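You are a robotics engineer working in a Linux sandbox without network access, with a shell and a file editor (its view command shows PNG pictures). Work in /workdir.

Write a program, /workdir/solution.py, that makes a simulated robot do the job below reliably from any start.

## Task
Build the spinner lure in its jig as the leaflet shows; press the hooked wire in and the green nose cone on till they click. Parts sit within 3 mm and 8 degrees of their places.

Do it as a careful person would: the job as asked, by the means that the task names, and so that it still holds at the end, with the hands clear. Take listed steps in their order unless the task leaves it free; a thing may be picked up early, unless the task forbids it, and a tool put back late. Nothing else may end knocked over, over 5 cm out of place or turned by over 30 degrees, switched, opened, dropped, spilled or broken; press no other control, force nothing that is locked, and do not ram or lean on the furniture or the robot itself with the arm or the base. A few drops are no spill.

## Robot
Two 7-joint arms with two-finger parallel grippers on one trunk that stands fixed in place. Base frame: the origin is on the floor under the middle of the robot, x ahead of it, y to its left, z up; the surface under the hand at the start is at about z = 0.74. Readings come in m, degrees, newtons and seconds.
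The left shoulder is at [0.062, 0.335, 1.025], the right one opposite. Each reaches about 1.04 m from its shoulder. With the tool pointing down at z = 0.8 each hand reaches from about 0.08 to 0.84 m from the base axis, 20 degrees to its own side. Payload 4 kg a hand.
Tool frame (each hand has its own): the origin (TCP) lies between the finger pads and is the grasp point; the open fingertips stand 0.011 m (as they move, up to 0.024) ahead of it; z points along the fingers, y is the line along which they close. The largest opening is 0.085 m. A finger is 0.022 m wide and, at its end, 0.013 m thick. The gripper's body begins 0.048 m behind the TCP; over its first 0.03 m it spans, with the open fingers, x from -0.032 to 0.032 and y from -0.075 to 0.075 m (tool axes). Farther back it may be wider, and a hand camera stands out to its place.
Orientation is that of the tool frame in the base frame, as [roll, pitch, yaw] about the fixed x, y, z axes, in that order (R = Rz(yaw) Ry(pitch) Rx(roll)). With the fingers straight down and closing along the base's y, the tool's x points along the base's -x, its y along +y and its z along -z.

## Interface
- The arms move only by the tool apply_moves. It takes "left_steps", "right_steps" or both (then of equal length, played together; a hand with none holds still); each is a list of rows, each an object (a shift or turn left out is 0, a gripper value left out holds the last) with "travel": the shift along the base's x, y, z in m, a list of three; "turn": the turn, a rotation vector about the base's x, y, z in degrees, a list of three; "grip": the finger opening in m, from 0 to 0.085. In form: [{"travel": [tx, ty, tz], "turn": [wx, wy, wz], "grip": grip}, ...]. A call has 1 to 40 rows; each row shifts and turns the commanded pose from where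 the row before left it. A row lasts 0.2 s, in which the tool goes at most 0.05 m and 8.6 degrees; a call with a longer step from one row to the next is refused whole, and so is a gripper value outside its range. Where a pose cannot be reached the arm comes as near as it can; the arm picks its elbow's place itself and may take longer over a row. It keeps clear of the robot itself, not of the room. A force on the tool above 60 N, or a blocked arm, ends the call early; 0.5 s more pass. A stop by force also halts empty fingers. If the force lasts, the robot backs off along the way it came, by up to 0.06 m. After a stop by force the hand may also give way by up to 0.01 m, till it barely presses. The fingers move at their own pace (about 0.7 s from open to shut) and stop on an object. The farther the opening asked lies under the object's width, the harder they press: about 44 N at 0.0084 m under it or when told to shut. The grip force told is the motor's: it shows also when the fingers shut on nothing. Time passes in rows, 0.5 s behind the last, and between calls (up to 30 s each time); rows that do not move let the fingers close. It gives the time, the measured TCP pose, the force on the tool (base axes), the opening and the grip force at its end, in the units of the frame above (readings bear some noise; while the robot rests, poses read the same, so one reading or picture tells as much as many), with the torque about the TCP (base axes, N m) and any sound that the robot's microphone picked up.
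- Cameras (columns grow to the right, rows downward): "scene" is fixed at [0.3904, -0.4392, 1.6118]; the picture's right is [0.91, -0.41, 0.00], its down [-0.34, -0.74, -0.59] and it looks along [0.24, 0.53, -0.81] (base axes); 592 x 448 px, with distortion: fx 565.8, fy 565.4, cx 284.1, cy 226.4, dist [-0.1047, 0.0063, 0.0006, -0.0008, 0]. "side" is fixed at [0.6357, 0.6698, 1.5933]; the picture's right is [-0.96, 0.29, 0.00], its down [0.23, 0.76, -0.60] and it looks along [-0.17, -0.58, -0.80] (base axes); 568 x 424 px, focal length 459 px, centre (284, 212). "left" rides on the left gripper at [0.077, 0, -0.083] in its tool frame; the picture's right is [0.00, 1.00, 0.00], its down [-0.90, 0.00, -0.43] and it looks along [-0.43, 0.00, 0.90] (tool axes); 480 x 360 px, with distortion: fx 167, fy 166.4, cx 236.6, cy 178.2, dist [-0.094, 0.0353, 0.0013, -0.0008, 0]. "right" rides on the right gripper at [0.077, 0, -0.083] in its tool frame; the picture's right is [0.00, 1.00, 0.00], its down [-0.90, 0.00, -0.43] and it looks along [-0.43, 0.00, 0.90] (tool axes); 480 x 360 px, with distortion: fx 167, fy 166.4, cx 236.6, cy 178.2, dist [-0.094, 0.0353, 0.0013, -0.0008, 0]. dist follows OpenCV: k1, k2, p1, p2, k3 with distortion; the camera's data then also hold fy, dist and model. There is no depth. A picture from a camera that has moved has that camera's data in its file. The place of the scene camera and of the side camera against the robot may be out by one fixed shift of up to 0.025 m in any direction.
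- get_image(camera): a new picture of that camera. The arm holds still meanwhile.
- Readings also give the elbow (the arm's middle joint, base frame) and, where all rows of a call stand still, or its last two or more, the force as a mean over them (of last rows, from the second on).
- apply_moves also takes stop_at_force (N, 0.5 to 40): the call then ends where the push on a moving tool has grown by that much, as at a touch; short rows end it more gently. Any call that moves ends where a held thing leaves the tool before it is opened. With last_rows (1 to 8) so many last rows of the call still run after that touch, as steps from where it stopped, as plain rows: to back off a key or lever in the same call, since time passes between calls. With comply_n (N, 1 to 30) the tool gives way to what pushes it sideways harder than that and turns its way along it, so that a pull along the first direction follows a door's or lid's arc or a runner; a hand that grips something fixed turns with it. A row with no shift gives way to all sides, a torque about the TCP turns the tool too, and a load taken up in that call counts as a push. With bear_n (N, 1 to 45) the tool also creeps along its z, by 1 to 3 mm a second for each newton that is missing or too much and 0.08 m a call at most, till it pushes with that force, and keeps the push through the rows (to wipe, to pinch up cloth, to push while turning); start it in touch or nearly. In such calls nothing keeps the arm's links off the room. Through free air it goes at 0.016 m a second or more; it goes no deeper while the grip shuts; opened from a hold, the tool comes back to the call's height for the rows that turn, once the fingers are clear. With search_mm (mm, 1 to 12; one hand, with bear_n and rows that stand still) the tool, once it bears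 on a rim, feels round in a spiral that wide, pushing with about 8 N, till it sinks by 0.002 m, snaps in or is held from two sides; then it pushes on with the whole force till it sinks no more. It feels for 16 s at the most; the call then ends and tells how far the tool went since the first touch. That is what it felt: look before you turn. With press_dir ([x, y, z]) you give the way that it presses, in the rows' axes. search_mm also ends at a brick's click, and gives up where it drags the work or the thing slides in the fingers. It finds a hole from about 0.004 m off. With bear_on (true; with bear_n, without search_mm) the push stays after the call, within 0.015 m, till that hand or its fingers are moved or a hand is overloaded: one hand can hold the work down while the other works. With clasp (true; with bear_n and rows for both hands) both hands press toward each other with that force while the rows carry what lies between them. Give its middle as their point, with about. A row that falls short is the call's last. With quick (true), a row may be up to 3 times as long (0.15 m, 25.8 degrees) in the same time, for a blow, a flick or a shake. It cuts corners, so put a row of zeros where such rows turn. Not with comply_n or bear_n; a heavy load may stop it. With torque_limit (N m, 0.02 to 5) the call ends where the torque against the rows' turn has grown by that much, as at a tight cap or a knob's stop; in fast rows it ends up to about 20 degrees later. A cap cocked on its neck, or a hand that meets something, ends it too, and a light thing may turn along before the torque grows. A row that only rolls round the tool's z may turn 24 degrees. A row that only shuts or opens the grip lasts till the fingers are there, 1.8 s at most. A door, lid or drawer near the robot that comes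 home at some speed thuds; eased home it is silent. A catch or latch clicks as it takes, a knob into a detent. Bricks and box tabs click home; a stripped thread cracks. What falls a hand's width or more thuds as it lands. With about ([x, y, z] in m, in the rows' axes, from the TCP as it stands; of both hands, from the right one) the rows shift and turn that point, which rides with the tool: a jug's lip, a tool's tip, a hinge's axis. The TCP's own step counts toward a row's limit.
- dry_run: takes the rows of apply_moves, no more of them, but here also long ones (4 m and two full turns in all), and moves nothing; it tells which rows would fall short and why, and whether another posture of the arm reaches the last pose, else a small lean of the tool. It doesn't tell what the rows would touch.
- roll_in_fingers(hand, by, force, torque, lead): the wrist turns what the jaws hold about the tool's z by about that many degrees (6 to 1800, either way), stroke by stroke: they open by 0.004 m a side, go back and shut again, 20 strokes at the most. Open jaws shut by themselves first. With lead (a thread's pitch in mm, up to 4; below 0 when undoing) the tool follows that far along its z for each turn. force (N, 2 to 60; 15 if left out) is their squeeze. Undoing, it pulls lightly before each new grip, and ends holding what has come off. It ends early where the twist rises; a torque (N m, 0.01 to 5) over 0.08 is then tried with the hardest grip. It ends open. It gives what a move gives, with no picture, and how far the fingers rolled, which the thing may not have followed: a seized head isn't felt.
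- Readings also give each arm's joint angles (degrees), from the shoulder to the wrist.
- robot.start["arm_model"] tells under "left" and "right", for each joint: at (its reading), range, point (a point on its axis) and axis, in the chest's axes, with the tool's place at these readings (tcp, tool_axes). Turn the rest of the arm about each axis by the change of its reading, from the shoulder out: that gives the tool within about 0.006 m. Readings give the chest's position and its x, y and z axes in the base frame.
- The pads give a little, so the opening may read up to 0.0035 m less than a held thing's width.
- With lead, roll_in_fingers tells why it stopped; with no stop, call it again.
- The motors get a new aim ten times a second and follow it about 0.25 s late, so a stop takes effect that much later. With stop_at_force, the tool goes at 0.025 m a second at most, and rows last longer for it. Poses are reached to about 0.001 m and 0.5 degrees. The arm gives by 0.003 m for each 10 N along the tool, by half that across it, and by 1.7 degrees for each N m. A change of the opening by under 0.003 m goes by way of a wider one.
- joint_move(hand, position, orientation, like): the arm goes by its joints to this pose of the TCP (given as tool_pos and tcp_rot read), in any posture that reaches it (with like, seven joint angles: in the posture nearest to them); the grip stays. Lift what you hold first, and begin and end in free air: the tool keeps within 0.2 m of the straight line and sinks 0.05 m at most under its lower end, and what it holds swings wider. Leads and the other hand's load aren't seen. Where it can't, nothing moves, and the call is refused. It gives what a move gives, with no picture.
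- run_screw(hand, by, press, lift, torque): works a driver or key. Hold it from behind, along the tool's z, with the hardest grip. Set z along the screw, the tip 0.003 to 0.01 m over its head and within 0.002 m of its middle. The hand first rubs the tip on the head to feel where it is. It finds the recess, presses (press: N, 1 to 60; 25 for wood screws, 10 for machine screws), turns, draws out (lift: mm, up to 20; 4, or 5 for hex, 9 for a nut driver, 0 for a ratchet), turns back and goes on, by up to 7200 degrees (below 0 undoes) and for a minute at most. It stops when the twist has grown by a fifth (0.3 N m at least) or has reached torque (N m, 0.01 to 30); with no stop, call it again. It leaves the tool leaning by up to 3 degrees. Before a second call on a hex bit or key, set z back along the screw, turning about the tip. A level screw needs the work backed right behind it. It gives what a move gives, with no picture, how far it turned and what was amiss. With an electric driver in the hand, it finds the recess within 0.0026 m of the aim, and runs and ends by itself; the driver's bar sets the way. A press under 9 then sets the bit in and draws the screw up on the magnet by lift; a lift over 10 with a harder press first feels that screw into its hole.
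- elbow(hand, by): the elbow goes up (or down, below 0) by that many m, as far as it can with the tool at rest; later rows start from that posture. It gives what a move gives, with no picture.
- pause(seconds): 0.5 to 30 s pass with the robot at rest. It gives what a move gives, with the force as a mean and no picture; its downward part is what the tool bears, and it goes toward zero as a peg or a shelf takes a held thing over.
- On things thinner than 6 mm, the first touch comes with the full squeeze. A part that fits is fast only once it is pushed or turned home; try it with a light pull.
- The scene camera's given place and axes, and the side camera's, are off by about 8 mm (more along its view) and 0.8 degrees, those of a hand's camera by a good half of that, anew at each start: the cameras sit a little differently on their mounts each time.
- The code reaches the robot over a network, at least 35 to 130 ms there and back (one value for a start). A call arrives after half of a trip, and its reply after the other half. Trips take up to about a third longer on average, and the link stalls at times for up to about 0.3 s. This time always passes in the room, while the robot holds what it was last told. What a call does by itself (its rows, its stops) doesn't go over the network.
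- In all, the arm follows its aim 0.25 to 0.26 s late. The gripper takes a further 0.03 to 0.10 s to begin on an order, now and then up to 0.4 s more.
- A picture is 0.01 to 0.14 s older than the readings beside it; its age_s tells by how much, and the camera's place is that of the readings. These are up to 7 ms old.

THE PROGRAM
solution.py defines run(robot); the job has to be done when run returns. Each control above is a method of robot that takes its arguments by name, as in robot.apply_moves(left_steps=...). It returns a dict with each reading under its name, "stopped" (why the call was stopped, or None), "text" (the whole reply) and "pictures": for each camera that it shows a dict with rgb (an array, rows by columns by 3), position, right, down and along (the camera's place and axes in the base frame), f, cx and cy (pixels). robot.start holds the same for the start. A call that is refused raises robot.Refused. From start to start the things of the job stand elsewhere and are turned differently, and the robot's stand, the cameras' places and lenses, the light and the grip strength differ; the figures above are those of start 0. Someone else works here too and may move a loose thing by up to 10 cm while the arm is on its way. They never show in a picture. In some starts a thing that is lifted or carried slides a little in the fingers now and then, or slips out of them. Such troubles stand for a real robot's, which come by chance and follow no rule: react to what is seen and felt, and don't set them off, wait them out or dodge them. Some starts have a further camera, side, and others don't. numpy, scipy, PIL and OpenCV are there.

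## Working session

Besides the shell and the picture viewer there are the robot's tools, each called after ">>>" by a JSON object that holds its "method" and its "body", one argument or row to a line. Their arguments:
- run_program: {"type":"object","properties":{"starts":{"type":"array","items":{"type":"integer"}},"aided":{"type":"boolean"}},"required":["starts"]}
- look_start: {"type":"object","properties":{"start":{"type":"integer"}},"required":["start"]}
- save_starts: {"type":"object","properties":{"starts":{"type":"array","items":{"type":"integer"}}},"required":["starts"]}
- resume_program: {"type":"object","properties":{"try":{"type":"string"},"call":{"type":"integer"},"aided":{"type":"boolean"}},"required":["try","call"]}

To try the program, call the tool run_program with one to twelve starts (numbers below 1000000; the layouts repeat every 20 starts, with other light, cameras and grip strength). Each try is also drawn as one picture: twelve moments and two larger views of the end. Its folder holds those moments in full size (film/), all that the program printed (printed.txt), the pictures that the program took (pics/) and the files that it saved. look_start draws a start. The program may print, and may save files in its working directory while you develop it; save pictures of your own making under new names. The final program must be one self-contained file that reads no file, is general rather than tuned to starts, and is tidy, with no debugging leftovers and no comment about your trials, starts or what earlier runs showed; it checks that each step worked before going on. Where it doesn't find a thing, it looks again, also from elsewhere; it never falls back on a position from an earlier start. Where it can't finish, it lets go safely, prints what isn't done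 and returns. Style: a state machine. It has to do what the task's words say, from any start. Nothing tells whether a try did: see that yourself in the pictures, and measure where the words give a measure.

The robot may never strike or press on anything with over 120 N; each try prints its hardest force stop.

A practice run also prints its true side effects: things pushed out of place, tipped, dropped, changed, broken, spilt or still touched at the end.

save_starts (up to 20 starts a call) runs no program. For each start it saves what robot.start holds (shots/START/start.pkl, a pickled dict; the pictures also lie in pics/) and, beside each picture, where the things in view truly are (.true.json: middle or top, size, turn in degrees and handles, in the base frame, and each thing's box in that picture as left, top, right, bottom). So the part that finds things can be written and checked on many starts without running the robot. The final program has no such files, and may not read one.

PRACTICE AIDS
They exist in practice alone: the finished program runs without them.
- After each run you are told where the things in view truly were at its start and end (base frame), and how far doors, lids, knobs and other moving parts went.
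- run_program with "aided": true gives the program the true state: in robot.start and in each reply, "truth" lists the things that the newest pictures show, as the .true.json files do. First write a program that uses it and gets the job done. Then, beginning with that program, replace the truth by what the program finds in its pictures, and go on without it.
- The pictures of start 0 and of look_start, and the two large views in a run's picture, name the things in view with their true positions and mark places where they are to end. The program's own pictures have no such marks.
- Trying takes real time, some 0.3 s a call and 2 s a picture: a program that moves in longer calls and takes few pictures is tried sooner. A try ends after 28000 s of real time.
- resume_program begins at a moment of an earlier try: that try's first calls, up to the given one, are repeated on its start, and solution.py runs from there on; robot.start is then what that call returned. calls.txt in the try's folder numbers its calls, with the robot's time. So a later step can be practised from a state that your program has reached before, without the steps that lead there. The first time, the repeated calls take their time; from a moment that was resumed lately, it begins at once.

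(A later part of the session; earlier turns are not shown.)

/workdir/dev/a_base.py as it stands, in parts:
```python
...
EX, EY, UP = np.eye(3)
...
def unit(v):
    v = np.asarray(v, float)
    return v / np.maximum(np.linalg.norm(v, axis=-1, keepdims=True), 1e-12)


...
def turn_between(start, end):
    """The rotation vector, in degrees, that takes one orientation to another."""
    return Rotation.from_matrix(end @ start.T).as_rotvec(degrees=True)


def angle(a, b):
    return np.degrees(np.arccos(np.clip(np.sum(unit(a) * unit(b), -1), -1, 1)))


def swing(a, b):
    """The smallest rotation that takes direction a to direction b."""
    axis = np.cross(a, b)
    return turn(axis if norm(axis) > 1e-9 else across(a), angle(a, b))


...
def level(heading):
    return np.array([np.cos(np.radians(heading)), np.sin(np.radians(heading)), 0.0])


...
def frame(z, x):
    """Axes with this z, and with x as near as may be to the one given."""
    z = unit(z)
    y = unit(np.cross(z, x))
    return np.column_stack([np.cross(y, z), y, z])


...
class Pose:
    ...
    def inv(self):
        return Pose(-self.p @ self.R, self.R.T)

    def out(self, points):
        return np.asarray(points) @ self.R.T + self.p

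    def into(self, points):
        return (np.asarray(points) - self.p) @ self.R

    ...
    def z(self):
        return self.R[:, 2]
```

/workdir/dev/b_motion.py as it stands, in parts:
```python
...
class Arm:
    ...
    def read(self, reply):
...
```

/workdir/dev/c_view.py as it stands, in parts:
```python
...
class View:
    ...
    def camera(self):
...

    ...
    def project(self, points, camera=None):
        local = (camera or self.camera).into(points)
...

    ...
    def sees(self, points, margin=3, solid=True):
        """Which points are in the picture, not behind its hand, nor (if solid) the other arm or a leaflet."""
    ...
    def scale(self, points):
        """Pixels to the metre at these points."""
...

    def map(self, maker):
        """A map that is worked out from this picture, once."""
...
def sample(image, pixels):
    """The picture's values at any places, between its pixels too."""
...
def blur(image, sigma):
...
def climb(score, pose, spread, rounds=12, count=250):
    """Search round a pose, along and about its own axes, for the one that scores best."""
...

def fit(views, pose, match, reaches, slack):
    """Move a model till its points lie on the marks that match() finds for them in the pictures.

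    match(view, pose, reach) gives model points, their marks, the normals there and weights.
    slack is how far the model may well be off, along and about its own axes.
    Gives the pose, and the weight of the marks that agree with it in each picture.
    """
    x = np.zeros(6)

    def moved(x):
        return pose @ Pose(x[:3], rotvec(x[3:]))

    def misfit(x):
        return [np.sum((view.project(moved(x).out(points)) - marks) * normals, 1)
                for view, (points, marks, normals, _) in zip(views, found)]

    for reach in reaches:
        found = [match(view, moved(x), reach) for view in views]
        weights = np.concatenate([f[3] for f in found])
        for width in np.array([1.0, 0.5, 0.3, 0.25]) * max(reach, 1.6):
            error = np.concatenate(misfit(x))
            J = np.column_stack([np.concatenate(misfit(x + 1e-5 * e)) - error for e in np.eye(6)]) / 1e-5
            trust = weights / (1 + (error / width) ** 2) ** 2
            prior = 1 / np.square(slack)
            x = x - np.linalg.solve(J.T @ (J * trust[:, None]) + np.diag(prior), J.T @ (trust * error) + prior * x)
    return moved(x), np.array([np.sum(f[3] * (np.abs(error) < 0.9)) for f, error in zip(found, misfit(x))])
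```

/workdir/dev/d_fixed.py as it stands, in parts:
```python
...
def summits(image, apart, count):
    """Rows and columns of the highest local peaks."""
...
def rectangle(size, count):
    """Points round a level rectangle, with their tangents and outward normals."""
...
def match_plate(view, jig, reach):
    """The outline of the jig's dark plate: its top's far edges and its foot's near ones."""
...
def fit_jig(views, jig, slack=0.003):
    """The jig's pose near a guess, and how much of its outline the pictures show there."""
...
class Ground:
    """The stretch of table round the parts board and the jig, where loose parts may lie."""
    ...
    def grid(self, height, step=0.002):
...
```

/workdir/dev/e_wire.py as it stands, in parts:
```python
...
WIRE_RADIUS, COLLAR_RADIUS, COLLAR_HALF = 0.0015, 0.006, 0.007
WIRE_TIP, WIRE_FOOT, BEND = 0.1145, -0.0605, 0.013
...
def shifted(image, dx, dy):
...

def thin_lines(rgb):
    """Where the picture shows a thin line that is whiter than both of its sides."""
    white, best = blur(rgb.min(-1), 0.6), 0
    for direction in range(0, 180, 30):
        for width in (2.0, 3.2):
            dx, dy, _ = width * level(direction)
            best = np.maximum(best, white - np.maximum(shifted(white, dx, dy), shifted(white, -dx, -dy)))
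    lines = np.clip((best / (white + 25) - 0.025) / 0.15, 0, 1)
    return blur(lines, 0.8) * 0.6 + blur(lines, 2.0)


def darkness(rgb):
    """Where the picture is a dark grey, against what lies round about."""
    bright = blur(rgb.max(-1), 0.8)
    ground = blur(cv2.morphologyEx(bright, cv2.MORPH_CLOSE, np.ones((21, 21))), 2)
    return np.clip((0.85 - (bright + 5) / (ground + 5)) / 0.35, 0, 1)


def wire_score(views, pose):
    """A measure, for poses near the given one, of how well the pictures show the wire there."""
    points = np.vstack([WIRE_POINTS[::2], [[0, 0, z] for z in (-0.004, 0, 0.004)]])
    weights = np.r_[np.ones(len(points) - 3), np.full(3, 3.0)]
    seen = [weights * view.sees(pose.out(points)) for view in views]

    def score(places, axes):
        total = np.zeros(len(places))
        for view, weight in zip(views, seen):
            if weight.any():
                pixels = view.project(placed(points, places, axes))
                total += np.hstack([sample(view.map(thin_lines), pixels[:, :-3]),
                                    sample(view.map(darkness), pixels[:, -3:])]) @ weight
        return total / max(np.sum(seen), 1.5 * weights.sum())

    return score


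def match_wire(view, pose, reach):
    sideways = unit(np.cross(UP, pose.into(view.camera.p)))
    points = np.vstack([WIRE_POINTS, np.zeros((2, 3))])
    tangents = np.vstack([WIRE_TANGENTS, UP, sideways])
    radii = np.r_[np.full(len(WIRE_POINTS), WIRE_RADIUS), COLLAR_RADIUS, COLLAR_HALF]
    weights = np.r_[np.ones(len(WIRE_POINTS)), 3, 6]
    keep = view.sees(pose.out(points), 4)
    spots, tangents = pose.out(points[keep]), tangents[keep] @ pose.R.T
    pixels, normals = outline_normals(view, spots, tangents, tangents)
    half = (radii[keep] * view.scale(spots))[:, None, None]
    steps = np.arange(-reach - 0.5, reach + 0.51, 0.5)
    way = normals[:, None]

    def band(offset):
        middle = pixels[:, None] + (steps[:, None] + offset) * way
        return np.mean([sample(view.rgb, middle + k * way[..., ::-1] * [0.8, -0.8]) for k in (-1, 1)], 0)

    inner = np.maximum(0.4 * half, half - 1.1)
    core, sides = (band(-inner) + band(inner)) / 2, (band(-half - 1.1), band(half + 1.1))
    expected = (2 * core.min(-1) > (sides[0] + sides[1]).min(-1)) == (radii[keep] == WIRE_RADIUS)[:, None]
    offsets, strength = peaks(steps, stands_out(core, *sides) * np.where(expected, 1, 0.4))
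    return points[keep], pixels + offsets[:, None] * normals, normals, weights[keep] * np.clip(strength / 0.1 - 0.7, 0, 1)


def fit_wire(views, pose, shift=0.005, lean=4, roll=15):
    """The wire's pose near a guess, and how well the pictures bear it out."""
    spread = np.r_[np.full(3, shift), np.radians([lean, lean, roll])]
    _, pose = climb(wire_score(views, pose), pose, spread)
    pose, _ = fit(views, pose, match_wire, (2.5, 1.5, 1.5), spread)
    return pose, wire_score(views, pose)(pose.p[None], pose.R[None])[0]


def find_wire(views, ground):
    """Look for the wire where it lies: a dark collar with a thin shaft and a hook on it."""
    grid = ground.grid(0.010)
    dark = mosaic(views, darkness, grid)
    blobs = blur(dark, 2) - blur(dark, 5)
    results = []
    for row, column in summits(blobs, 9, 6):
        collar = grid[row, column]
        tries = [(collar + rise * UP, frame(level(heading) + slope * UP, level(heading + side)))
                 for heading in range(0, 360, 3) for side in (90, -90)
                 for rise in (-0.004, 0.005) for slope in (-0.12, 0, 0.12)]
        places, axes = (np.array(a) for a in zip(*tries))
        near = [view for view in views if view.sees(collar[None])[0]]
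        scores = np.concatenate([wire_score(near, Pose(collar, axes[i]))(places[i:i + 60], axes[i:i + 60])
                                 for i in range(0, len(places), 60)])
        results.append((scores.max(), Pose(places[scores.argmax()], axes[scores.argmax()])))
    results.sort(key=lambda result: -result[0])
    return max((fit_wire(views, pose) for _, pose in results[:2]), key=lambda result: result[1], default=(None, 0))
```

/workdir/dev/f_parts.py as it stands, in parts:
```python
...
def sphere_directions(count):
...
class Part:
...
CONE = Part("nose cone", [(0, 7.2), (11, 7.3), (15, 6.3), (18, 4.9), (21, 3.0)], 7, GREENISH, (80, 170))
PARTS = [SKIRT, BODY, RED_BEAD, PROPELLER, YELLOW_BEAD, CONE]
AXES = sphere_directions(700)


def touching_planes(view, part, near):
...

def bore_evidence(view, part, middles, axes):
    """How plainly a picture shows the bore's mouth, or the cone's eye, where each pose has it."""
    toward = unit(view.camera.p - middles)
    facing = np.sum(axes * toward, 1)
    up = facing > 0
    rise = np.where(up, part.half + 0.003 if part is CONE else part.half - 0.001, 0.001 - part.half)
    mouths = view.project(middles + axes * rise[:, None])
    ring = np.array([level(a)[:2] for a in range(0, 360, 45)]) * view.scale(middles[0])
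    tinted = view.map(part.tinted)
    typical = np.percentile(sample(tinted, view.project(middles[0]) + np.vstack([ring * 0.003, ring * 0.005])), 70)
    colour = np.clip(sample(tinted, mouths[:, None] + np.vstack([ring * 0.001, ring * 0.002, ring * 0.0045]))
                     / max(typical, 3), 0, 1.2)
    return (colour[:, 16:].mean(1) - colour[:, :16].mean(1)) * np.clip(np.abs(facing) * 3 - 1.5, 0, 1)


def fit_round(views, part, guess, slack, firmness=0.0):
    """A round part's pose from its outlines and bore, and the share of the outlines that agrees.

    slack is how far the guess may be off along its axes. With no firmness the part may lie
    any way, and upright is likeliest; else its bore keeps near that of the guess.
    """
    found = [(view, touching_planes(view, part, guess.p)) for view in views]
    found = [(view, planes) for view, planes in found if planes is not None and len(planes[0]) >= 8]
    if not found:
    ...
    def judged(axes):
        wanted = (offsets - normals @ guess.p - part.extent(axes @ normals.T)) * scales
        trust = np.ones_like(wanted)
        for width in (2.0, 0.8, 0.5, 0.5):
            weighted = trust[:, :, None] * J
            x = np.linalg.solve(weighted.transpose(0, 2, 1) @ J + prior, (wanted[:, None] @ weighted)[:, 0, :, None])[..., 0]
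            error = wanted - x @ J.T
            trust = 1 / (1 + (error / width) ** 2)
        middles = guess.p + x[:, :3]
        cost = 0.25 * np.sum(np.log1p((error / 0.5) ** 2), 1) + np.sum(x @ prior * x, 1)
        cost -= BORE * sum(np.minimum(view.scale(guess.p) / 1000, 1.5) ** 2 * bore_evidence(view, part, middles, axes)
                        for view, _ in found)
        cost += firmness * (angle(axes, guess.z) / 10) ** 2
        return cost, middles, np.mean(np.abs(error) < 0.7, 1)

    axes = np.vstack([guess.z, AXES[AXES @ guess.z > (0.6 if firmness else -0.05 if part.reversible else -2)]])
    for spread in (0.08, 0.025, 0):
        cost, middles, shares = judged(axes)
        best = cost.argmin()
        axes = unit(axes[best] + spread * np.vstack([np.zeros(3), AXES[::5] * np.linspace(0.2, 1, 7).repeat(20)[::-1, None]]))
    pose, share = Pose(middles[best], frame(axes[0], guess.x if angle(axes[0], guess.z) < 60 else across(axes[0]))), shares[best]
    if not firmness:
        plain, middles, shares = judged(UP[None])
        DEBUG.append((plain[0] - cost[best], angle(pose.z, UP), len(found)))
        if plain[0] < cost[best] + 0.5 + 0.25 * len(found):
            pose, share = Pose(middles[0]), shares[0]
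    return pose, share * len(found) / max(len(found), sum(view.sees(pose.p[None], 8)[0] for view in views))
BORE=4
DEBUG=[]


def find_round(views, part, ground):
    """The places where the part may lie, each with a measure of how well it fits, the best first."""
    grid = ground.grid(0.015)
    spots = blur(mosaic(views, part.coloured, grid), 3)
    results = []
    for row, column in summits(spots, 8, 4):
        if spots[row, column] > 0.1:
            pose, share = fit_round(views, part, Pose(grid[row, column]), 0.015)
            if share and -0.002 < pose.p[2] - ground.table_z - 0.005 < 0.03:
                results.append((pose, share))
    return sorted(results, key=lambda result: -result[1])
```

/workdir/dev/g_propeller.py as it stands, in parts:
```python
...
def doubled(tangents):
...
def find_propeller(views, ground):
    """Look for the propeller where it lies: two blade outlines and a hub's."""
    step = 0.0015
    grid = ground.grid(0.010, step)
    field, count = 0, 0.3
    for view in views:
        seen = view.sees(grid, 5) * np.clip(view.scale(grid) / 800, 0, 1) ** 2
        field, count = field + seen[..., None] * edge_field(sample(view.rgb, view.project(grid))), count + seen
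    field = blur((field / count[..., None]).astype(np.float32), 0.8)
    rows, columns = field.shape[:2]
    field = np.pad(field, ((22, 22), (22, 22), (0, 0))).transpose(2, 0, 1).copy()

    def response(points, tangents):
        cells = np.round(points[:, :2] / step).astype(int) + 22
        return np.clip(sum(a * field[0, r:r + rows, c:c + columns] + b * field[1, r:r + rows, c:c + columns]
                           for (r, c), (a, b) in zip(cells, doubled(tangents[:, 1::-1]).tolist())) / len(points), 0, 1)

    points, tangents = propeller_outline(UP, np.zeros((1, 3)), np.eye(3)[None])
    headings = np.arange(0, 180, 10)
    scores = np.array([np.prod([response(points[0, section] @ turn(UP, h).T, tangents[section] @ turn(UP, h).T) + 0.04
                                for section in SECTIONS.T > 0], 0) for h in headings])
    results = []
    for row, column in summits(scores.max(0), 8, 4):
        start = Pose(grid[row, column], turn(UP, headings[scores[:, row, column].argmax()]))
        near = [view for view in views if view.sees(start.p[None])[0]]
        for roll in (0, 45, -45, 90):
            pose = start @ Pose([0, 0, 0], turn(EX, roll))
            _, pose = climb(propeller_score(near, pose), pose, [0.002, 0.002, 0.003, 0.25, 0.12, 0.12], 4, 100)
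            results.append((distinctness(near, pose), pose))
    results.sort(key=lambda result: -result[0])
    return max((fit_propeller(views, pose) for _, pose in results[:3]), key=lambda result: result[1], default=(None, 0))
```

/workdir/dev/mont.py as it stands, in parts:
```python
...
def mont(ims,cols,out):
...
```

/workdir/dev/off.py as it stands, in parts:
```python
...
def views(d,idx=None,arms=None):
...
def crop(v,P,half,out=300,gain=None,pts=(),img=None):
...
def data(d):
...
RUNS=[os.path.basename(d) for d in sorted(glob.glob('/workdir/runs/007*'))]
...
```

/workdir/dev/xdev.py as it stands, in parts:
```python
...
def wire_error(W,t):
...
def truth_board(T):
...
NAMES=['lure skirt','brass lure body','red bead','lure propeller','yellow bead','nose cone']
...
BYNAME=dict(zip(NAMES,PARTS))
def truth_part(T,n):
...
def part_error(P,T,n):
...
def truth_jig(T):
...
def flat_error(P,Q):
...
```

```bash
cd /workdir/dev; python3 - <<'E'
s=open('g_propeller.py').read()
s=s.replace("grid = ground.grid(0.010, step)","grid = ground.grid(0.012, step)")
s=s.replace('''        return np.clip(sum(a * field[0, r:r + rows, c:c + columns] + b * field[1, r:r + rows, c:c + columns]
                           for (r, c), (a, b) in zip(cells, doubled(tangents[:, 1::-1]).tolist())) / len(points), 0, 1)
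''','''        total = sum(a * field[0, r:r + rows, c:c + columns] + b * field[1, r:r + rows, c:c + columns]
                    for (r, c), (a, b) in zip(cells, doubled(tangents[:, 1::-1]).tolist()))
        return cv2.dilate(np.clip(total / len(points), 0, 1), np.ones((3, 3)))
''')
s=s.replace("summits(scores.max(0), 8, 4)","summits(blur(scores.max(0), 1), 8, 7)")
open('g_propeller.py','w').write(s)
s=open('f_parts.py').read()
old=s[s.index("def bore_evidence"):s.index("def fit_round")]
new='''def brightness(rgb):
    return rgb.max(-1)


def bore_evidence(view, part, middles, axes):
    """How plainly a picture shows the bore's dark mouth where each pose has it."""
    facing = np.sum(axes * unit(view.camera.p - middles), 1)
    mouths = view.project(middles + axes * (np.sign(facing) * (part.half - 0.002))[:, None])
    ring = np.array([level(a)[:2] for a in range(0, 360, 45)]) * view.scale(middles[0])
    bright = view.map(brightness)
    typical = np.percentile(sample(bright, view.project(middles[0]) + np.vstack([ring * 0.003, ring * 0.005])), 60)
    values = np.clip(sample(bright, mouths[:, None] + np.vstack([ring * 0.001, ring * 0.004])) / (typical + 1), 0, 1)
    contrast = np.sort(values[:, 8:])[:, 1:5].mean(1) - values[:, :8].mean(1)
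    return np.clip(contrast, 0, 1) * np.clip(np.abs(facing) * 4 - 1.4, 0, 1) * ((facing < 0) | (part is not CONE))


'''
s=s.replace(old,new)
old=s[s.index("        cost -= BORE"):s.index("def find_round")]
new='''        cost -= BORE * sum(np.minimum(view.scale(guess.p) / 1000, 1.5) ** 2 * bore_evidence(view, part, middles, axes)
                         for view, _ in found)
        cost += firmness * (angle(axes, guess.z) / 10) ** 2 if firmness else 6 * (axes[:, 2] < -0.5)
        return cost, middles, np.mean(np.abs(error) < 0.7, 1)

    axes = np.vstack([guess.z, AXES[AXES @ (guess.z if firmness else UP)
                                    > (0.6 if firmness else -0.05 if part.reversible else -2)]])
    for spread in (0.08, 0.025, 0):
        cost, middles, shares = judged(axes)
        best = cost.argmin()
        axes = unit(axes[best] + spread * np.vstack([np.zeros(3), NUDGES]))
    pose, share = Pose(middles[best], swing(guess.z, axes[0]) @ guess.R), shares[best]
    if not firmness:
        plain, middles, shares = judged(UP[None])
        DEBUG.append((round(float(plain[0] - cost[best]),1), int(angle(pose.z, UP)), len(found)))
        if plain[0] < cost[best] + 2.5 or angle(pose.z, UP) < 12:
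            pose, share = Pose(middles[0], swing(guess.z, UP) @ guess.R), shares[0]
    return pose, share * len(found) / max(len(found), sum(view.sees(pose.p[None], 8)[0] for view in views))
BORE=15
DEBUG=[]


'''
s=s.replace(old,new)
s=s.replace("AXES = sphere_directions(700)\n","AXES = sphere_directions(700)\nNUDGES = np.vstack([sphere_directions(30) * size for size in (0.3, 0.65, 1)])\n")
open('f_parts.py','w').write(s)
E
cat > t_round.txt <<'E'
exec(open('off.py').read())
for n in NAMES:
  if 'prop' in n: continue
  part=BYNAME[n]; print(n)
  for r in RUNS:
    V=data(r); S=[v for v in V if v.tag=='survey']; C=[v for v in V if v.tag==n]; T=S[-1].truth
    G=Ground(truth_board(T),.74); DEBUG.clear(); F=find_round(S,part,G)
    if not F: print(r,'none'); continue
    P=F[0][0]; DEBUG.clear(); Q,sh=fit_round(C,part,Pose(truth_part(C[-1].truth,n)+.002),.01)
    print(r[-2:],['%.2f'%f[1] for f in F],part_error(P,T,n),'|','%.2f'%sh,part_error(Q,C[-1].truth,n),*DEBUG)
E
python3 t_round.txt;  python3 t_prop.txt | cut -c1-70
```

```text
lure skirt
20 ['1.00'] [-0.3  0.4 -1.1] tilt 0/0 | 0.92 [-0.1  0.1 -1. ] tilt 0/0 (0.4, 0, 2)
22 ['1.00'] [-0.4 -0.2 -0.5] tilt 0/0 | 0.95 [-0.1 -0.  -1.5] tilt 0/0 (0.1, 0, 2)
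23 ['1.00'] [-0.2 -0.6 -0.1] tilt 0/0 | 1.00 [-0.2 -0.1 -1.8] tilt 0/0 (0.0, 0, 2)
25 ['0.96'] [ 0.   0.1 -0.8] tilt 0/0 | 0.95 [-0.1  0.3 -0.6] tilt 0/0 (0.7, 1, 2)
27 ['0.97'] [-0.3 -0.2 -0.4] tilt 0/0 | 0.50 [-1.3  0.6  2. ] tilt 0/0 (0.9, 1, 1)
28 ['0.85'] [ 0.4  0.3 -0.7] tilt 0/0 | 1.00 [-0.4  0.1 -1. ] tilt 0/0 (0.9, 1, 2)
29 ['0.99'] [ 0.3 -0.3 -0.6] tilt 30/29 | 0.90 [ 0.7 -0.  -2. ] tilt 31/29 (43.5, 31, 2)
31 ['0.99'] [-0.1  0.2 -2.1] tilt 0/0 | 0.97 [-0.1  0.4 -0.2] tilt 0/0 (1.1, 1, 2)
34 ['0.99'] [ 0.2 -0.3 -0. ] tilt 0/0 | 1.00 [-0.4 -0.6  1.8] tilt 0/0 (0.5, 0, 1)
36 ['1.00'] [ 0.2  0.3 -0.6] tilt 0/0 | 1.00 [0.5 0.4 2.4] tilt 0/0 (1.5, 2, 1)
38 ['1.00'] [-0.7 -0.7 -1.5] tilt 0/0 | 1.00 [-0.3 -0.6 -1.1] tilt 0/0 (0.4, 0, 2)
39 ['0.81'] [0.4 0.4 0.5] tilt 0/0 | 0.82 [-0.1  0.6 -1. ] tilt 0/0 (0.2, 0, 2)
brass lure body
20 ['0.95', '0.79'] [-0.2  0.8  1.1] tilt 0/0 | 0.93 [-0.1  0.1  0.5] tilt 0/0 (1.5, 1, 2)
22 ['0.95', '0.89'] [0.3 0.2 0.7] tilt 0/0 | 0.95 [ 0.1 -0.1  1.2] tilt 0/0 (0.6, 1, 2)
23 ['0.97', '0.71'] [-1.  -0.2  0.3] tilt 0/0 | 1.00 [-0.6 -0.1 -0.4] tilt 0/0 (0.3, 0, 2)
25 ['1.00', '0.65'] [-0.1  0.7  0.8] tilt 0/0 | 0.92 [-0.1 -0.  -0.1] tilt 0/0 (1.5, 2, 2)
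27 ['1.00', '0.66'] [ 0.2 -0.2  0.4] tilt 0/0 | 0.98 [0.2 0.  0.4] tilt 0/0 (0.0, 0, 2)
28 ['0.87', '0.71'] [-0.1 -0.5 -0.5] tilt 0/0 | 1.00 [-0.1 -0.5  0. ] tilt 0/0 (0.4, 1, 2)
29 ['0.88', '0.60'] [-0.6  0.2 -0.2] tilt 0/0 | 0.85 [-0.3  0.1  0. ] tilt 0/0 (0.8, 0, 2)
31 ['0.94', '0.72'] [-0.1  0.4 -1. ] tilt 0/0 | 1.00 [-1.3 -0.5 -7.4] tilt 0/0 (0.2, 0, 1)
34 ['0.90', '0.71'] [-0.  -0.8  1.1] tilt 0/0 | 0.92 [-0.3  0.1  0.9] tilt 0/0 (0.3, 0, 2)
36 ['1.00', '0.73'] [ 0.5 -0.1  0.3] tilt 0/0 | 0.92 [ 0.6 -0.1 -0.3] tilt 0/0 (0.7, 2, 2)
38 ['1.00', '0.55'] [-0.5  0.3  0.4] tilt 0/0 | 0.95 [-0.3  0.2 -0.6] tilt 0/0 (0.1, 0, 2)
39 ['0.93', '0.81'] [0.2 0.1 1.7] tilt 0/0 | 0.98 [-0.1  0.4  0.7] tilt 0/0 (2.2, 3, 2)
red bead
20 ['1.00'] [-0.7 -0.   0.7] tilt 0/180 | 1.00 [-0.2 -0.5  0.1] tilt 0/180 (0.5, 4, 2)
22 ['1.00'] [-0.4  0.9  1.5] tilt 0/0 | 1.00 [-0.3  0.5  0.6] tilt 0/0 (1.0, 3, 2)
23 ['1.00'] [ 0.2 -0.2  1.5] tilt 0/0 | 1.00 [-0.2  0.2  0.1] tilt 0/0 (1.1, 4, 2)
25 ['1.00'] [-0.7  0.6  1.7] tilt 0/0 | 1.00 [-0.6 -0.5  0.4] tilt 0/0 (0.6, 4, 2)
27 ['1.00'] [-0.1  0.2  1.6] tilt 0/0 | 1.00 [-0.1  0.3  0.3] tilt 0/0 (0.4, 3, 2)
28 ['1.00'] [-0.   0.   0.5] tilt 0/0 | 1.00 [-0.2 -0.2  1. ] tilt 0/0 (1.1, 3, 2)
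29 ['1.00'] [-0.4  0.6  1.3] tilt 0/0 | 1.00 [-0.1  0.3  0.9] tilt 0/0 (0.9, 4, 2)
31 ['1.00'] [ 0.   0.1 -1.3] tilt 0/4 | 1.00 [-0.1 -0.1 -0.1] tilt 0/4 (2.0, 8, 2)
34 ['1.00'] [-0.8  0.4  1.4] tilt 0/0 | 1.00 [-0.3  0.6 -0.1] tilt 0/0 (0.8, 3, 2)
36 ['0.97'] [-1.   0.5  0.8] tilt 0/180 | 1.00 [-1.1 -0.5 -5.5] tilt 0/180 (0.1, 4, 1)
38 ['0.98'] [ 0.  -0.8 -0.9] tilt 44/136 | 0.98 [ 0.3 -0.3 -0.5] tilt 47/136 (8.9, 47, 2)
39 ['1.00'] [0.  0.5 1.9] tilt 0/0 | 1.00 [ 0.1 -0.1  0.6] tilt 0/0 (0.2, 2, 2)
yellow bead
20 ['0.96', '0.65'] [-0.6  0.2  0.7] tilt 0/0 | 1.00 [-0.5  0.2 -0. ] tilt 0/0 (0.5, 3, 2)
22 ['0.97', '0.55'] [-0.8  0.2  1.5] tilt 0/0 | 1.00 [-0.7 -0.6  0.8] tilt 0/0 (0.1, 0, 2)
23 ['1.00', '0.41'] [-0.4  0.2  1.2] tilt 0/0 | 1.00 [-0.3  0.   0.1] tilt 0/0 (0.6, 3, 2)
25 ['0.93', '0.39'] [-0.3 -0.  -0.5] tilt 0/0 | 1.00 [0.4 0.1 1.3] tilt 0/0 (2.0, 5, 2)
27 ['0.91', '0.52'] [-0.1  0.2  1.3] tilt 0/0 | 1.00 [-0.2  0.3  1.3] tilt 0/0 (0.2, 1, 2)
28 ['0.92', '0.62'] [-0.2  0.1  0.2] tilt 0/0 | 1.00 [-0.3  0.   0.4] tilt 0/0 (1.2, 7, 2)
29 ['0.99', '0.38'] [0.1 0.3 0.1] tilt 0/0 | 1.00 [-0.3  0.5  0.9] tilt 0/0 (0.5, 2, 2)
31 ['0.86', '0.32'] [ 0.3 -0.9 -2.8] tilt 0/45 | 0.92 [ 0.3 -0.   0.2] tilt 46/45 (5.0, 46, 2)
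34 ['0.85', '0.62'] [-0.1  0.   1.5] tilt 0/0 | 0.95 [ 0.1 -0.2  1.7] tilt 0/0 (0.3, 2, 2)
36 ['0.92', '0.31'] [-0.1 -0.1  0.3] tilt 0/0 | 0.95 [-0.1  0.   0.7] tilt 0/0 (0.8, 5, 2)
38 ['0.86', '0.58'] [-0.4 -0.1  1. ] tilt 0/0 | 1.00 [0.3 0.1 0.7] tilt 0/0 (0.8, 7, 2)
39 ['0.84', '0.68'] [-0.4  0.1  0.8] tilt 0/0 | 1.00 [-0.2  0.3  1.2] tilt 0/0 (0.4, 2, 2)
nose cone
20 ['0.89'] [ 0.1  0.3 -0.3] tilt 0/0 | 1.00 [0.3 0.6 0.1] tilt 0/0 (0.1, 1, 2)
22 ['0.94'] [-0.3  0.2 -0.2] tilt 0/0 | 0.98 [-0.5  0.3  0.6] tilt 0/0 (0.0, 0, 2)
23 ['0.98'] [ 0.4 -0.1  1.1] tilt 13/0 | 0.95 [-0.4  0.   0.4] tilt 0/0 (0.3, 1, 2)
25 ['0.90'] [-0.5 -0.3 -0.8] tilt 0/0 | 0.93 [0.1 0.6 0.1] tilt 0/0 (0.1, 0, 2)
27 ['0.90'] [-0.3 -0.3  0.1] tilt 0/0 | 0.95 [-0.1  0.   0.9] tilt 0/0 (-0.0, 0, 2)
28 ['0.94'] [-0.5 -0.  -1. ] tilt 0/0 | 0.88 [-0.   0.1  1. ] tilt 0/0 (0.8, 3, 2)
29 ['0.93'] [-0.1  0.6 -0.4] tilt 0/0 | 0.83 [-0.2  0.5 -0.4] tilt 0/0 (0.6, 2, 2)
31 ['0.95'] [-0.8 -0.3 -1.7] tilt 0/0 | 0.95 [-0.2  0.2  0.7] tilt 0/0 (0.3, 1, 2)
34 ['0.72'] [-0.2  0.8 -0.3] tilt 0/0 | 0.80 [0.4 0.8 3.3] tilt 0/0 (0.8, 3, 2)
36 ['0.94'] [-0.1 -0.  -1.1] tilt 16/0 | 0.97 [-0.2  0.   0.2] tilt 0/0 (0.7, 2, 2)
38 ['0.91'] [-0.8 -0.2  0.1] tilt 0/0 | 0.80 [-0.3  0.1  1.8] tilt 0/0 (0.6, 3, 2)
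39 ['0.93'] [0.2 0.3 0.6] tilt 0/0 | 0.87 [0.1 0.2 0.1] tilt 0/0 (1.6, 4, 2)
007_start20 0.50 [-0.5  0.9  0.1] yaw -1 tilt 7/0 5.0s | 0.60 [-0.6  0
007_start22 0.69 [-0.   0.3  0.2] yaw 0 tilt 6/0 5.2s | 0.68 [-0.1  0.
007_start23 0.48 [-0.8  0.7  1.1] yaw 1 tilt 5/0 4.3s | 0.55 [-0.8  0.
007_start25 0.39 [-0.4  2.   1.9] yaw 1 tilt 74/85 4.4s | 0.24 [42.  4
007_start27 0.55 [-0.   0.2  0.8] yaw -0 tilt 8/0 3.1s | 0.59 [-0.1  0
007_start28 0.42 [-0.8 -1.  -1.8] yaw -0 tilt 35/34 4.5s | 0.47 [-1.1 
007_start29 0.63 [ 0.7  0.7 -0.6] yaw -1 tilt 31/31 4.3s | 0.65 [ 0.7 
007_start31 0.50 [-0.  -0.2 -1.2] yaw 1 tilt 4/0 5.2s | 0.56 [-0.1 -0.
007_start34 0.41 [-0.6 -0.7 -2.6] yaw -1 tilt 17/31 4.4s | 0.48 [ 0.3 
007_start36 0.53 [ 0.9 -1.3 -1.6] yaw -3 tilt 13/0 4.2s | 0.58 [-0.1 -
007_start38 0.47 [-0.1  0.6 -0.1] yaw -1 tilt 8/0 4.4s | 0.46 [-0.2  0
007_start39 0.49 [0.1 0.1 1.1] yaw 1 tilt 3/0 4.5s | 0.52 [0.6 0.1 0.6
```

```bash
cd /workdir/dev
python3 - <<'E'
exec(open('off.py').read())
ims=[]
for r in ('008_start22','008_start25','008_start39'):
    V=[v for v in data(r) if v.tag in('lifted','offer','taken','over')]; print([(v.tag,v.cam) for v in V])
    for v in V[:1]+V[3:]:
        ims.append(np.clip(v.rgb*1.3,0,255).astype(np.uint8)[:300,50:430])
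    ims+=[ims[0]*0]*(-len(ims)%5)
mont(ims,5,'../v/a.png')
E
```

```text
[('lifted', 'left'), ('offer', 'left'), ('offer', 'right'), ('taken', 'left'), ('taken', 'right'), ('over', 'left'), ('over', 'right')]
[('lifted', 'left'), ('offer', 'left'), ('offer', 'right'), ('taken', 'left'), ('taken', 'right'), ('over', 'left'), ('over', 'right')]
[('lifted', 'left'), ('offer', 'left'), ('offer', 'right'), ('taken', 'left'), ('taken', 'right'), ('over', 'left'), ('over', 'right')]
```

View /workdir/v/a.png

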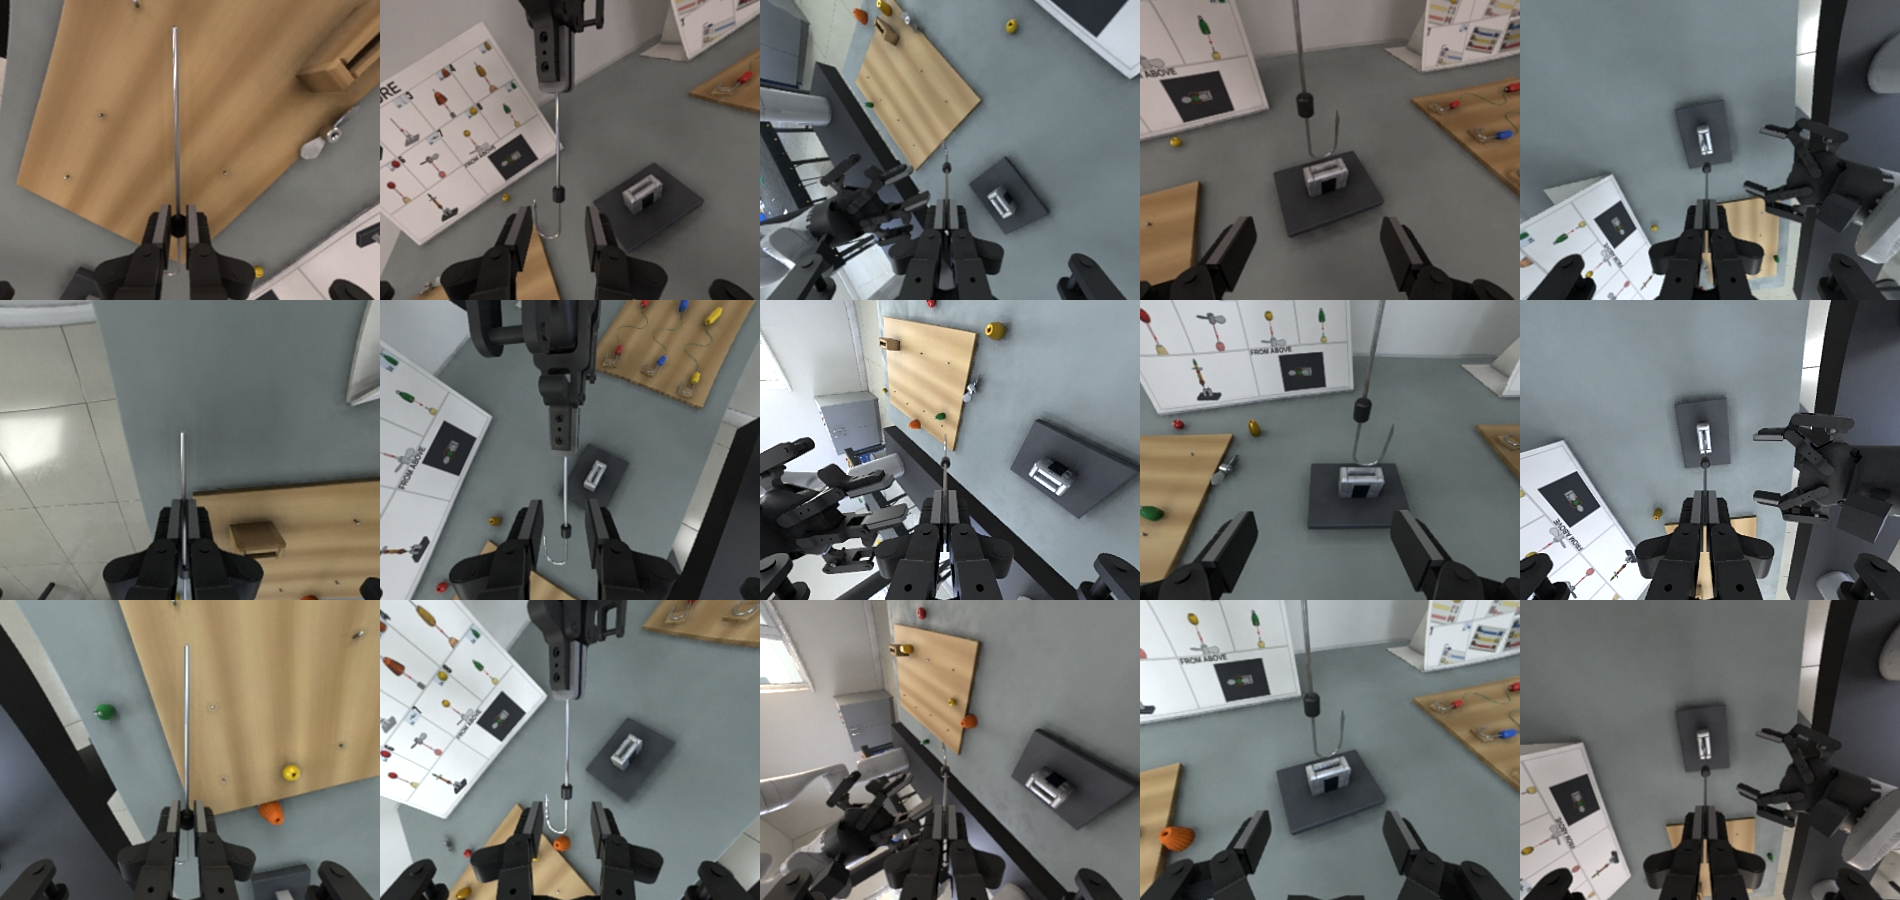

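```bash
cd /workdir/dev; python3 - <<'E'
s=open('e_wire.py').read()
old=s[s.index("def thin_lines"):s.index("def darkness")]
new='''def ridges(image, signs, full):
    """Where a picture has a thin line that differs from both of its sides in one of the given ways."""
    image, best = blur(image, 0.6), 0
    for direction in range(0, 180, 30):
        for width in (2.0, 3.2):
            dx, dy, _ = width * level(direction)
            one, other = image - shifted(image, dx, dy), image - shifted(image, -dx, -dy)
            for sign in signs:
                best = np.maximum(best, np.minimum(sign * one, sign * other))
    lines = np.clip((best / (image + 25) - 0.025) / full, 0, 1)
    return blur(lines, 0.8) * 0.6 + blur(lines, 2.0)


def white_lines(rgb):
    return ridges(rgb.min(-1), [1], 0.15)


def any_lines(rgb):
    return ridges(rgb.mean(-1), [1, -1], 0.1)


'''
s=s.replace(old,new)
s=s.replace("def wire_score(views, pose):","def wire_score(views, pose, lines=white_lines):").replace("view.map(thin_lines)","view.map(lines)")
s=s.replace("""    expected = (2 * core.min(-1) > (sides[0] + sides[1]).min(-1)) == (radii[keep] == WIRE_RADIUS)[:, None]
""","""    lighter = 2 * core.min(-1) > (sides[0] + sides[1]).min(-1)
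    expected = np.where((radii[keep] == WIRE_RADIUS)[:, None], lighter | (pose.z[2] > 0.4), ~lighter)
""")
old=s[s.index("def fit_wire"):s.index("def find_wire")]
new='''def fit_wire(views, pose, shift=0.005, turns=(4, 4, 15)):
    """The wire's pose near a guess, and how well the pictures bear it out. Lying, it shines; upright, it may not."""
    spread = np.r_[shift * np.ones(3), np.radians(turns)]
    lines = any_lines if pose.z[2] > 0.4 else white_lines
    score = wire_score(views, pose, lines)

    def held_back(places, axes):
        return score(places, axes) - 0.005 * np.sum((pose.into(places) / spread[:3]) ** 2, 1)

    found, _ = fit(views, pose, match_wire, (2.5, 1.5, 1.5), spread, climb(held_back, pose, spread)[1])
    return found, wire_score(views, found, lines)(found.p[None], found.R[None])[0]


'''
s=s.replace(old,new)
open('e_wire.py','w').write(s)
s=open('c_view.py').read()
s=s.replace("def fit(views, pose, match, reaches, slack):","def fit(views, pose, match, reaches, slack, start=None):")
s=s.replace("slack is how far the model may well be off, along and about its own axes.","slack is how far the model may well be off the pose, along and about its own axes.")
s=s.replace('''    x = np.zeros(6)

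    def moved(x):''','''    start = pose.inv() @ (start or pose)
    x = np.r_[start.p, Rotation.from_matrix(start.R).as_rotvec()]

    def moved(x):''')
open('c_view.py','w').write(s)
E
python3 - <<'E'
exec(open('off.py').read())
for r in ('008_start22','008_start25','008_start39'):
    V=data(r)
    for tag in ('taken','over'):
        W=[v for v in V if v.tag==tag]; tool=[v for v in W if v.cam=='right'][0].tool; t=W[-1].truth['hooked wire']
        g=max((tool@Pose([0,0,WIRE_TIP-.006],frame(-UP,sx*EX)).inv() for sx in (1,-1)),key=lambda P:wire_score(W,P,any_lines)(P.p[None],P.R[None])[0])
        P,sc=fit_wire(W,g,np.array([.004,.0005,.005]),(.5,4,12))
        print(r,tag,'%.2f'%sc,wire_error(P,t),np.round(g.into(P.p)*1000,1),np.round(turn_between(np.eye(3),g.R.T@P.R),1))
    for sel in (('over',),('taken','over')):
        W=[v for v in V if v.tag in sel]; J=truth_jig(W[-1].truth); P,sc=fit_jig(W,J.moved([.002,-.002,0])); print('  jig',flat_error(P,J),'%.1f'%sc)
for NEARW in (0.01,.3,1):
  print(NEARW)
  for r in RUNS[::2]:
    V=data(r); J=truth_jig(V[-1].truth); out=[]
    for W in ([v for v in V if v.cam=='right'],[v for v in V if v.tag=='survey'],V[:10]):
        P,sc=fit_jig(W,J.moved([.002,-.002,0])); out.append(flat_error(P,J)+' s%.1f'%sc)
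    print(r,*out,sep=' | ')
E
```

```text
008_start22 taken 0.91 [-14.8 -14.5  -6.3] dir 168.0 tilt 0.1 roll -8 [-0.9 -0.  -6. ] [-0.1 -0.1 -0.4]
008_start22 over 0.94 [-1.7  1.  -1.4] dir -8.8 tilt -0.4 roll -0 [ 0.6  0.  -5.9] [ 0.  -1.   5.4]
  jig [1.3 0.6 0. ] 0.1 2.0
  jig [ 1.2 -0.5  0. ] 0.3 4.6
008_start25 taken 0.97 [-20.3  -6.8   0.1] dir -175.2 tilt 0.4 roll 2 [ 3.  -0.  -5.8] [ 0.1 -2.8  7.6]
008_start25 over 1.07 [ 0.1  0.1 -0.9] dir 1.4 tilt 0.3 roll 0 [-2.3  0.1 -5.1] [-0.   1.1  3. ]
  jig [1.2 0.1 0. ] -0.1 2.2
  jig [0.7 0.1 0. ] -0.2 3.5
008_start39 taken 0.92 [-21.3  -7.1   0.9] dir 173.1 tilt -0.2 roll 8 [-1.2 -0.1 -3.8] [ 0.2  0.8 -1.5]
008_start39 over 1.02 [-1.  -0.7 -0.7] dir -4.1 tilt 0.4 roll -0 [ 1.3  0.1 -3.6] [-0.   0.   6.5]
  jig [1.8 0.  0. ] 0.1 2.1
  jig [1.1 0.  0. ] -0.1 3.6
0.01
007_start20 | [ 0.1 -1.5  0. ] -0.2 s2.1 | [ 0.6 -2.   0. ] -0.1 s1.1 | [ 0.4 -3.1  0. ] -0.2 s3.9
007_start23 | [ 0.8 -0.7  0. ] 0.6 s2.6 | [-0.4 -5.2  0. ] 0.2 s1.5 | [ 0.4 -0.9  0. ] 0.2 s4.3
007_start27 | [ 0.2 -0.9  0. ] -0.3 s1.6 | [ 0.1 -3.9  0. ] -0.3 s1.2 | [ 0.2 -0.9  0. ] -0.3 s3.3
007_start29 | [ 0.4 -0.9  0. ] -0.1 s2.2 | [-0.  -2.2  0. ] -0.3 s1.1 | [ 0.2 -0.9  0. ] -0.1 s3.2
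007_start34 | [ 1.2 -1.2  0. ] 0.3 s2.4 | [ 0.8 -4.6  0. ] 0.0 s1.5 | [ 1.1 -1.2  0. ] 0.3 s3.7
007_start38 | [1.3 0.  0. ] 0.1 s1.7 | [ 1.  -3.2  0. ] 0.1 s0.6 | [ 1.2 -0.2  0. ] 0.2 s2.8
0.3
007_start20 | [ 0.1 -1.4  0. ] -0.2 s2.6 | [ 0.6 -2.3  0. ] -0.0 s1.4 | [ 0.4 -1.8  0. ] -0.1 s4.9
007_start23 | [ 0.8 -1.   0. ] 0.5 s2.6 | [-0.4 -5.1  0. ] 0.1 s1.6 | [ 0.5 -3.1  0. ] 0.2 s4.4
007_start27 | [ 0.2 -0.9  0. ] -0.3 s2.0 | [ 0.1 -2.8  0. ] -0.3 s1.4 | [ 0.2 -2.8  0. ] -0.3 s4.1
007_start29 | [ 0.4 -1.   0. ] -0.1 s2.4 | [-0.  -2.9  0. ] -0.2 s1.4 | [ 0.1 -2.1  0. ] -0.1 s3.7
007_start34 | [ 1.2 -1.2  0. ] 0.3 s2.6 | [ 0.8 -4.5  0. ] 0.1 s1.7 | [ 1.1 -1.4  0. ] 0.3 s4.2
007_start38 | [ 0.9 -0.1  0. ] -0.4 s2.0 | [ 1.2 -2.8  0. ] 0.3 s1.0 | [ 1.2 -2.7  0. ] 0.2 s3.5
1
007_start20 | [ 0.1 -1.5  0. ] -0.3 s3.8 | [ 0.6 -2.2  0. ] -0.1 s2.0 | [ 0.4 -1.7  0. ] -0.1 s7.5
007_start23 | [ 0.7 -2.7  0. ] 0.4 s3.4 | [-0.4 -3.5  0. ] 0.1 s2.2 | [ 0.5 -3.2  0. ] 0.2 s6.6
007_start27 | [-0.  -1.6  0. ] -0.0 s2.7 | [ 0.1 -2.8  0. ] -0.2 s2.1 | [ 0.1 -2.8  0. ] -0.3 s6.3
007_start29 | [ 0.4 -1.7  0. ] -0.0 s2.7 | [-0.  -2.9  0. ] -0.2 s2.0 | [ 0.1 -2.5  0. ] -0.1 s4.7
007_start34 | [ 1.2 -1.2  0. ] 0.3 s3.2 | [ 0.7 -2.8  0. ] -0.1 s2.6 | [ 1.1 -2.   0. ] 0.3 s5.3
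007_start38 | [ 0.3 -0.3  0. ] -0.7 s2.6 | [ 1.2 -2.7  0. ] 0.1 s2.1 | [ 1.1 -2.7  0. ] 0.2 s6.2
```

```bash
cd /workdir/dev; python3 - <<'E'
exec(open('off.py').read())
ims=[]
for r,sel in (('008_start25','over'),('008_start39','over'),('007_start23','rcal'),('007_start34','survey'),('005_start10',None),('005_start17',None)):
    V=data(r) if sel else views(r)
    J=truth_jig(V[-1].truth); W=[v for v in V if (sel is None or v.tag==sel) and v.arm and v.sees(J.p[None],10)[0]]
    W=sorted(W,key=lambda v:-v.scale(J.p))[:2 if r in('008_start25','005_start10') else 1]
    for v in W:
        pts,edges,nm,w=match_plate(v,J,3)
        ims.append(crop(v,J.p-.03*UP,.075,470,pts=[J.out(pts),edges,J.out(rectangle([.02,.05],8)[0])]))
mont(ims,4,'../v/a.png')
E
```

```text
(no output)
```

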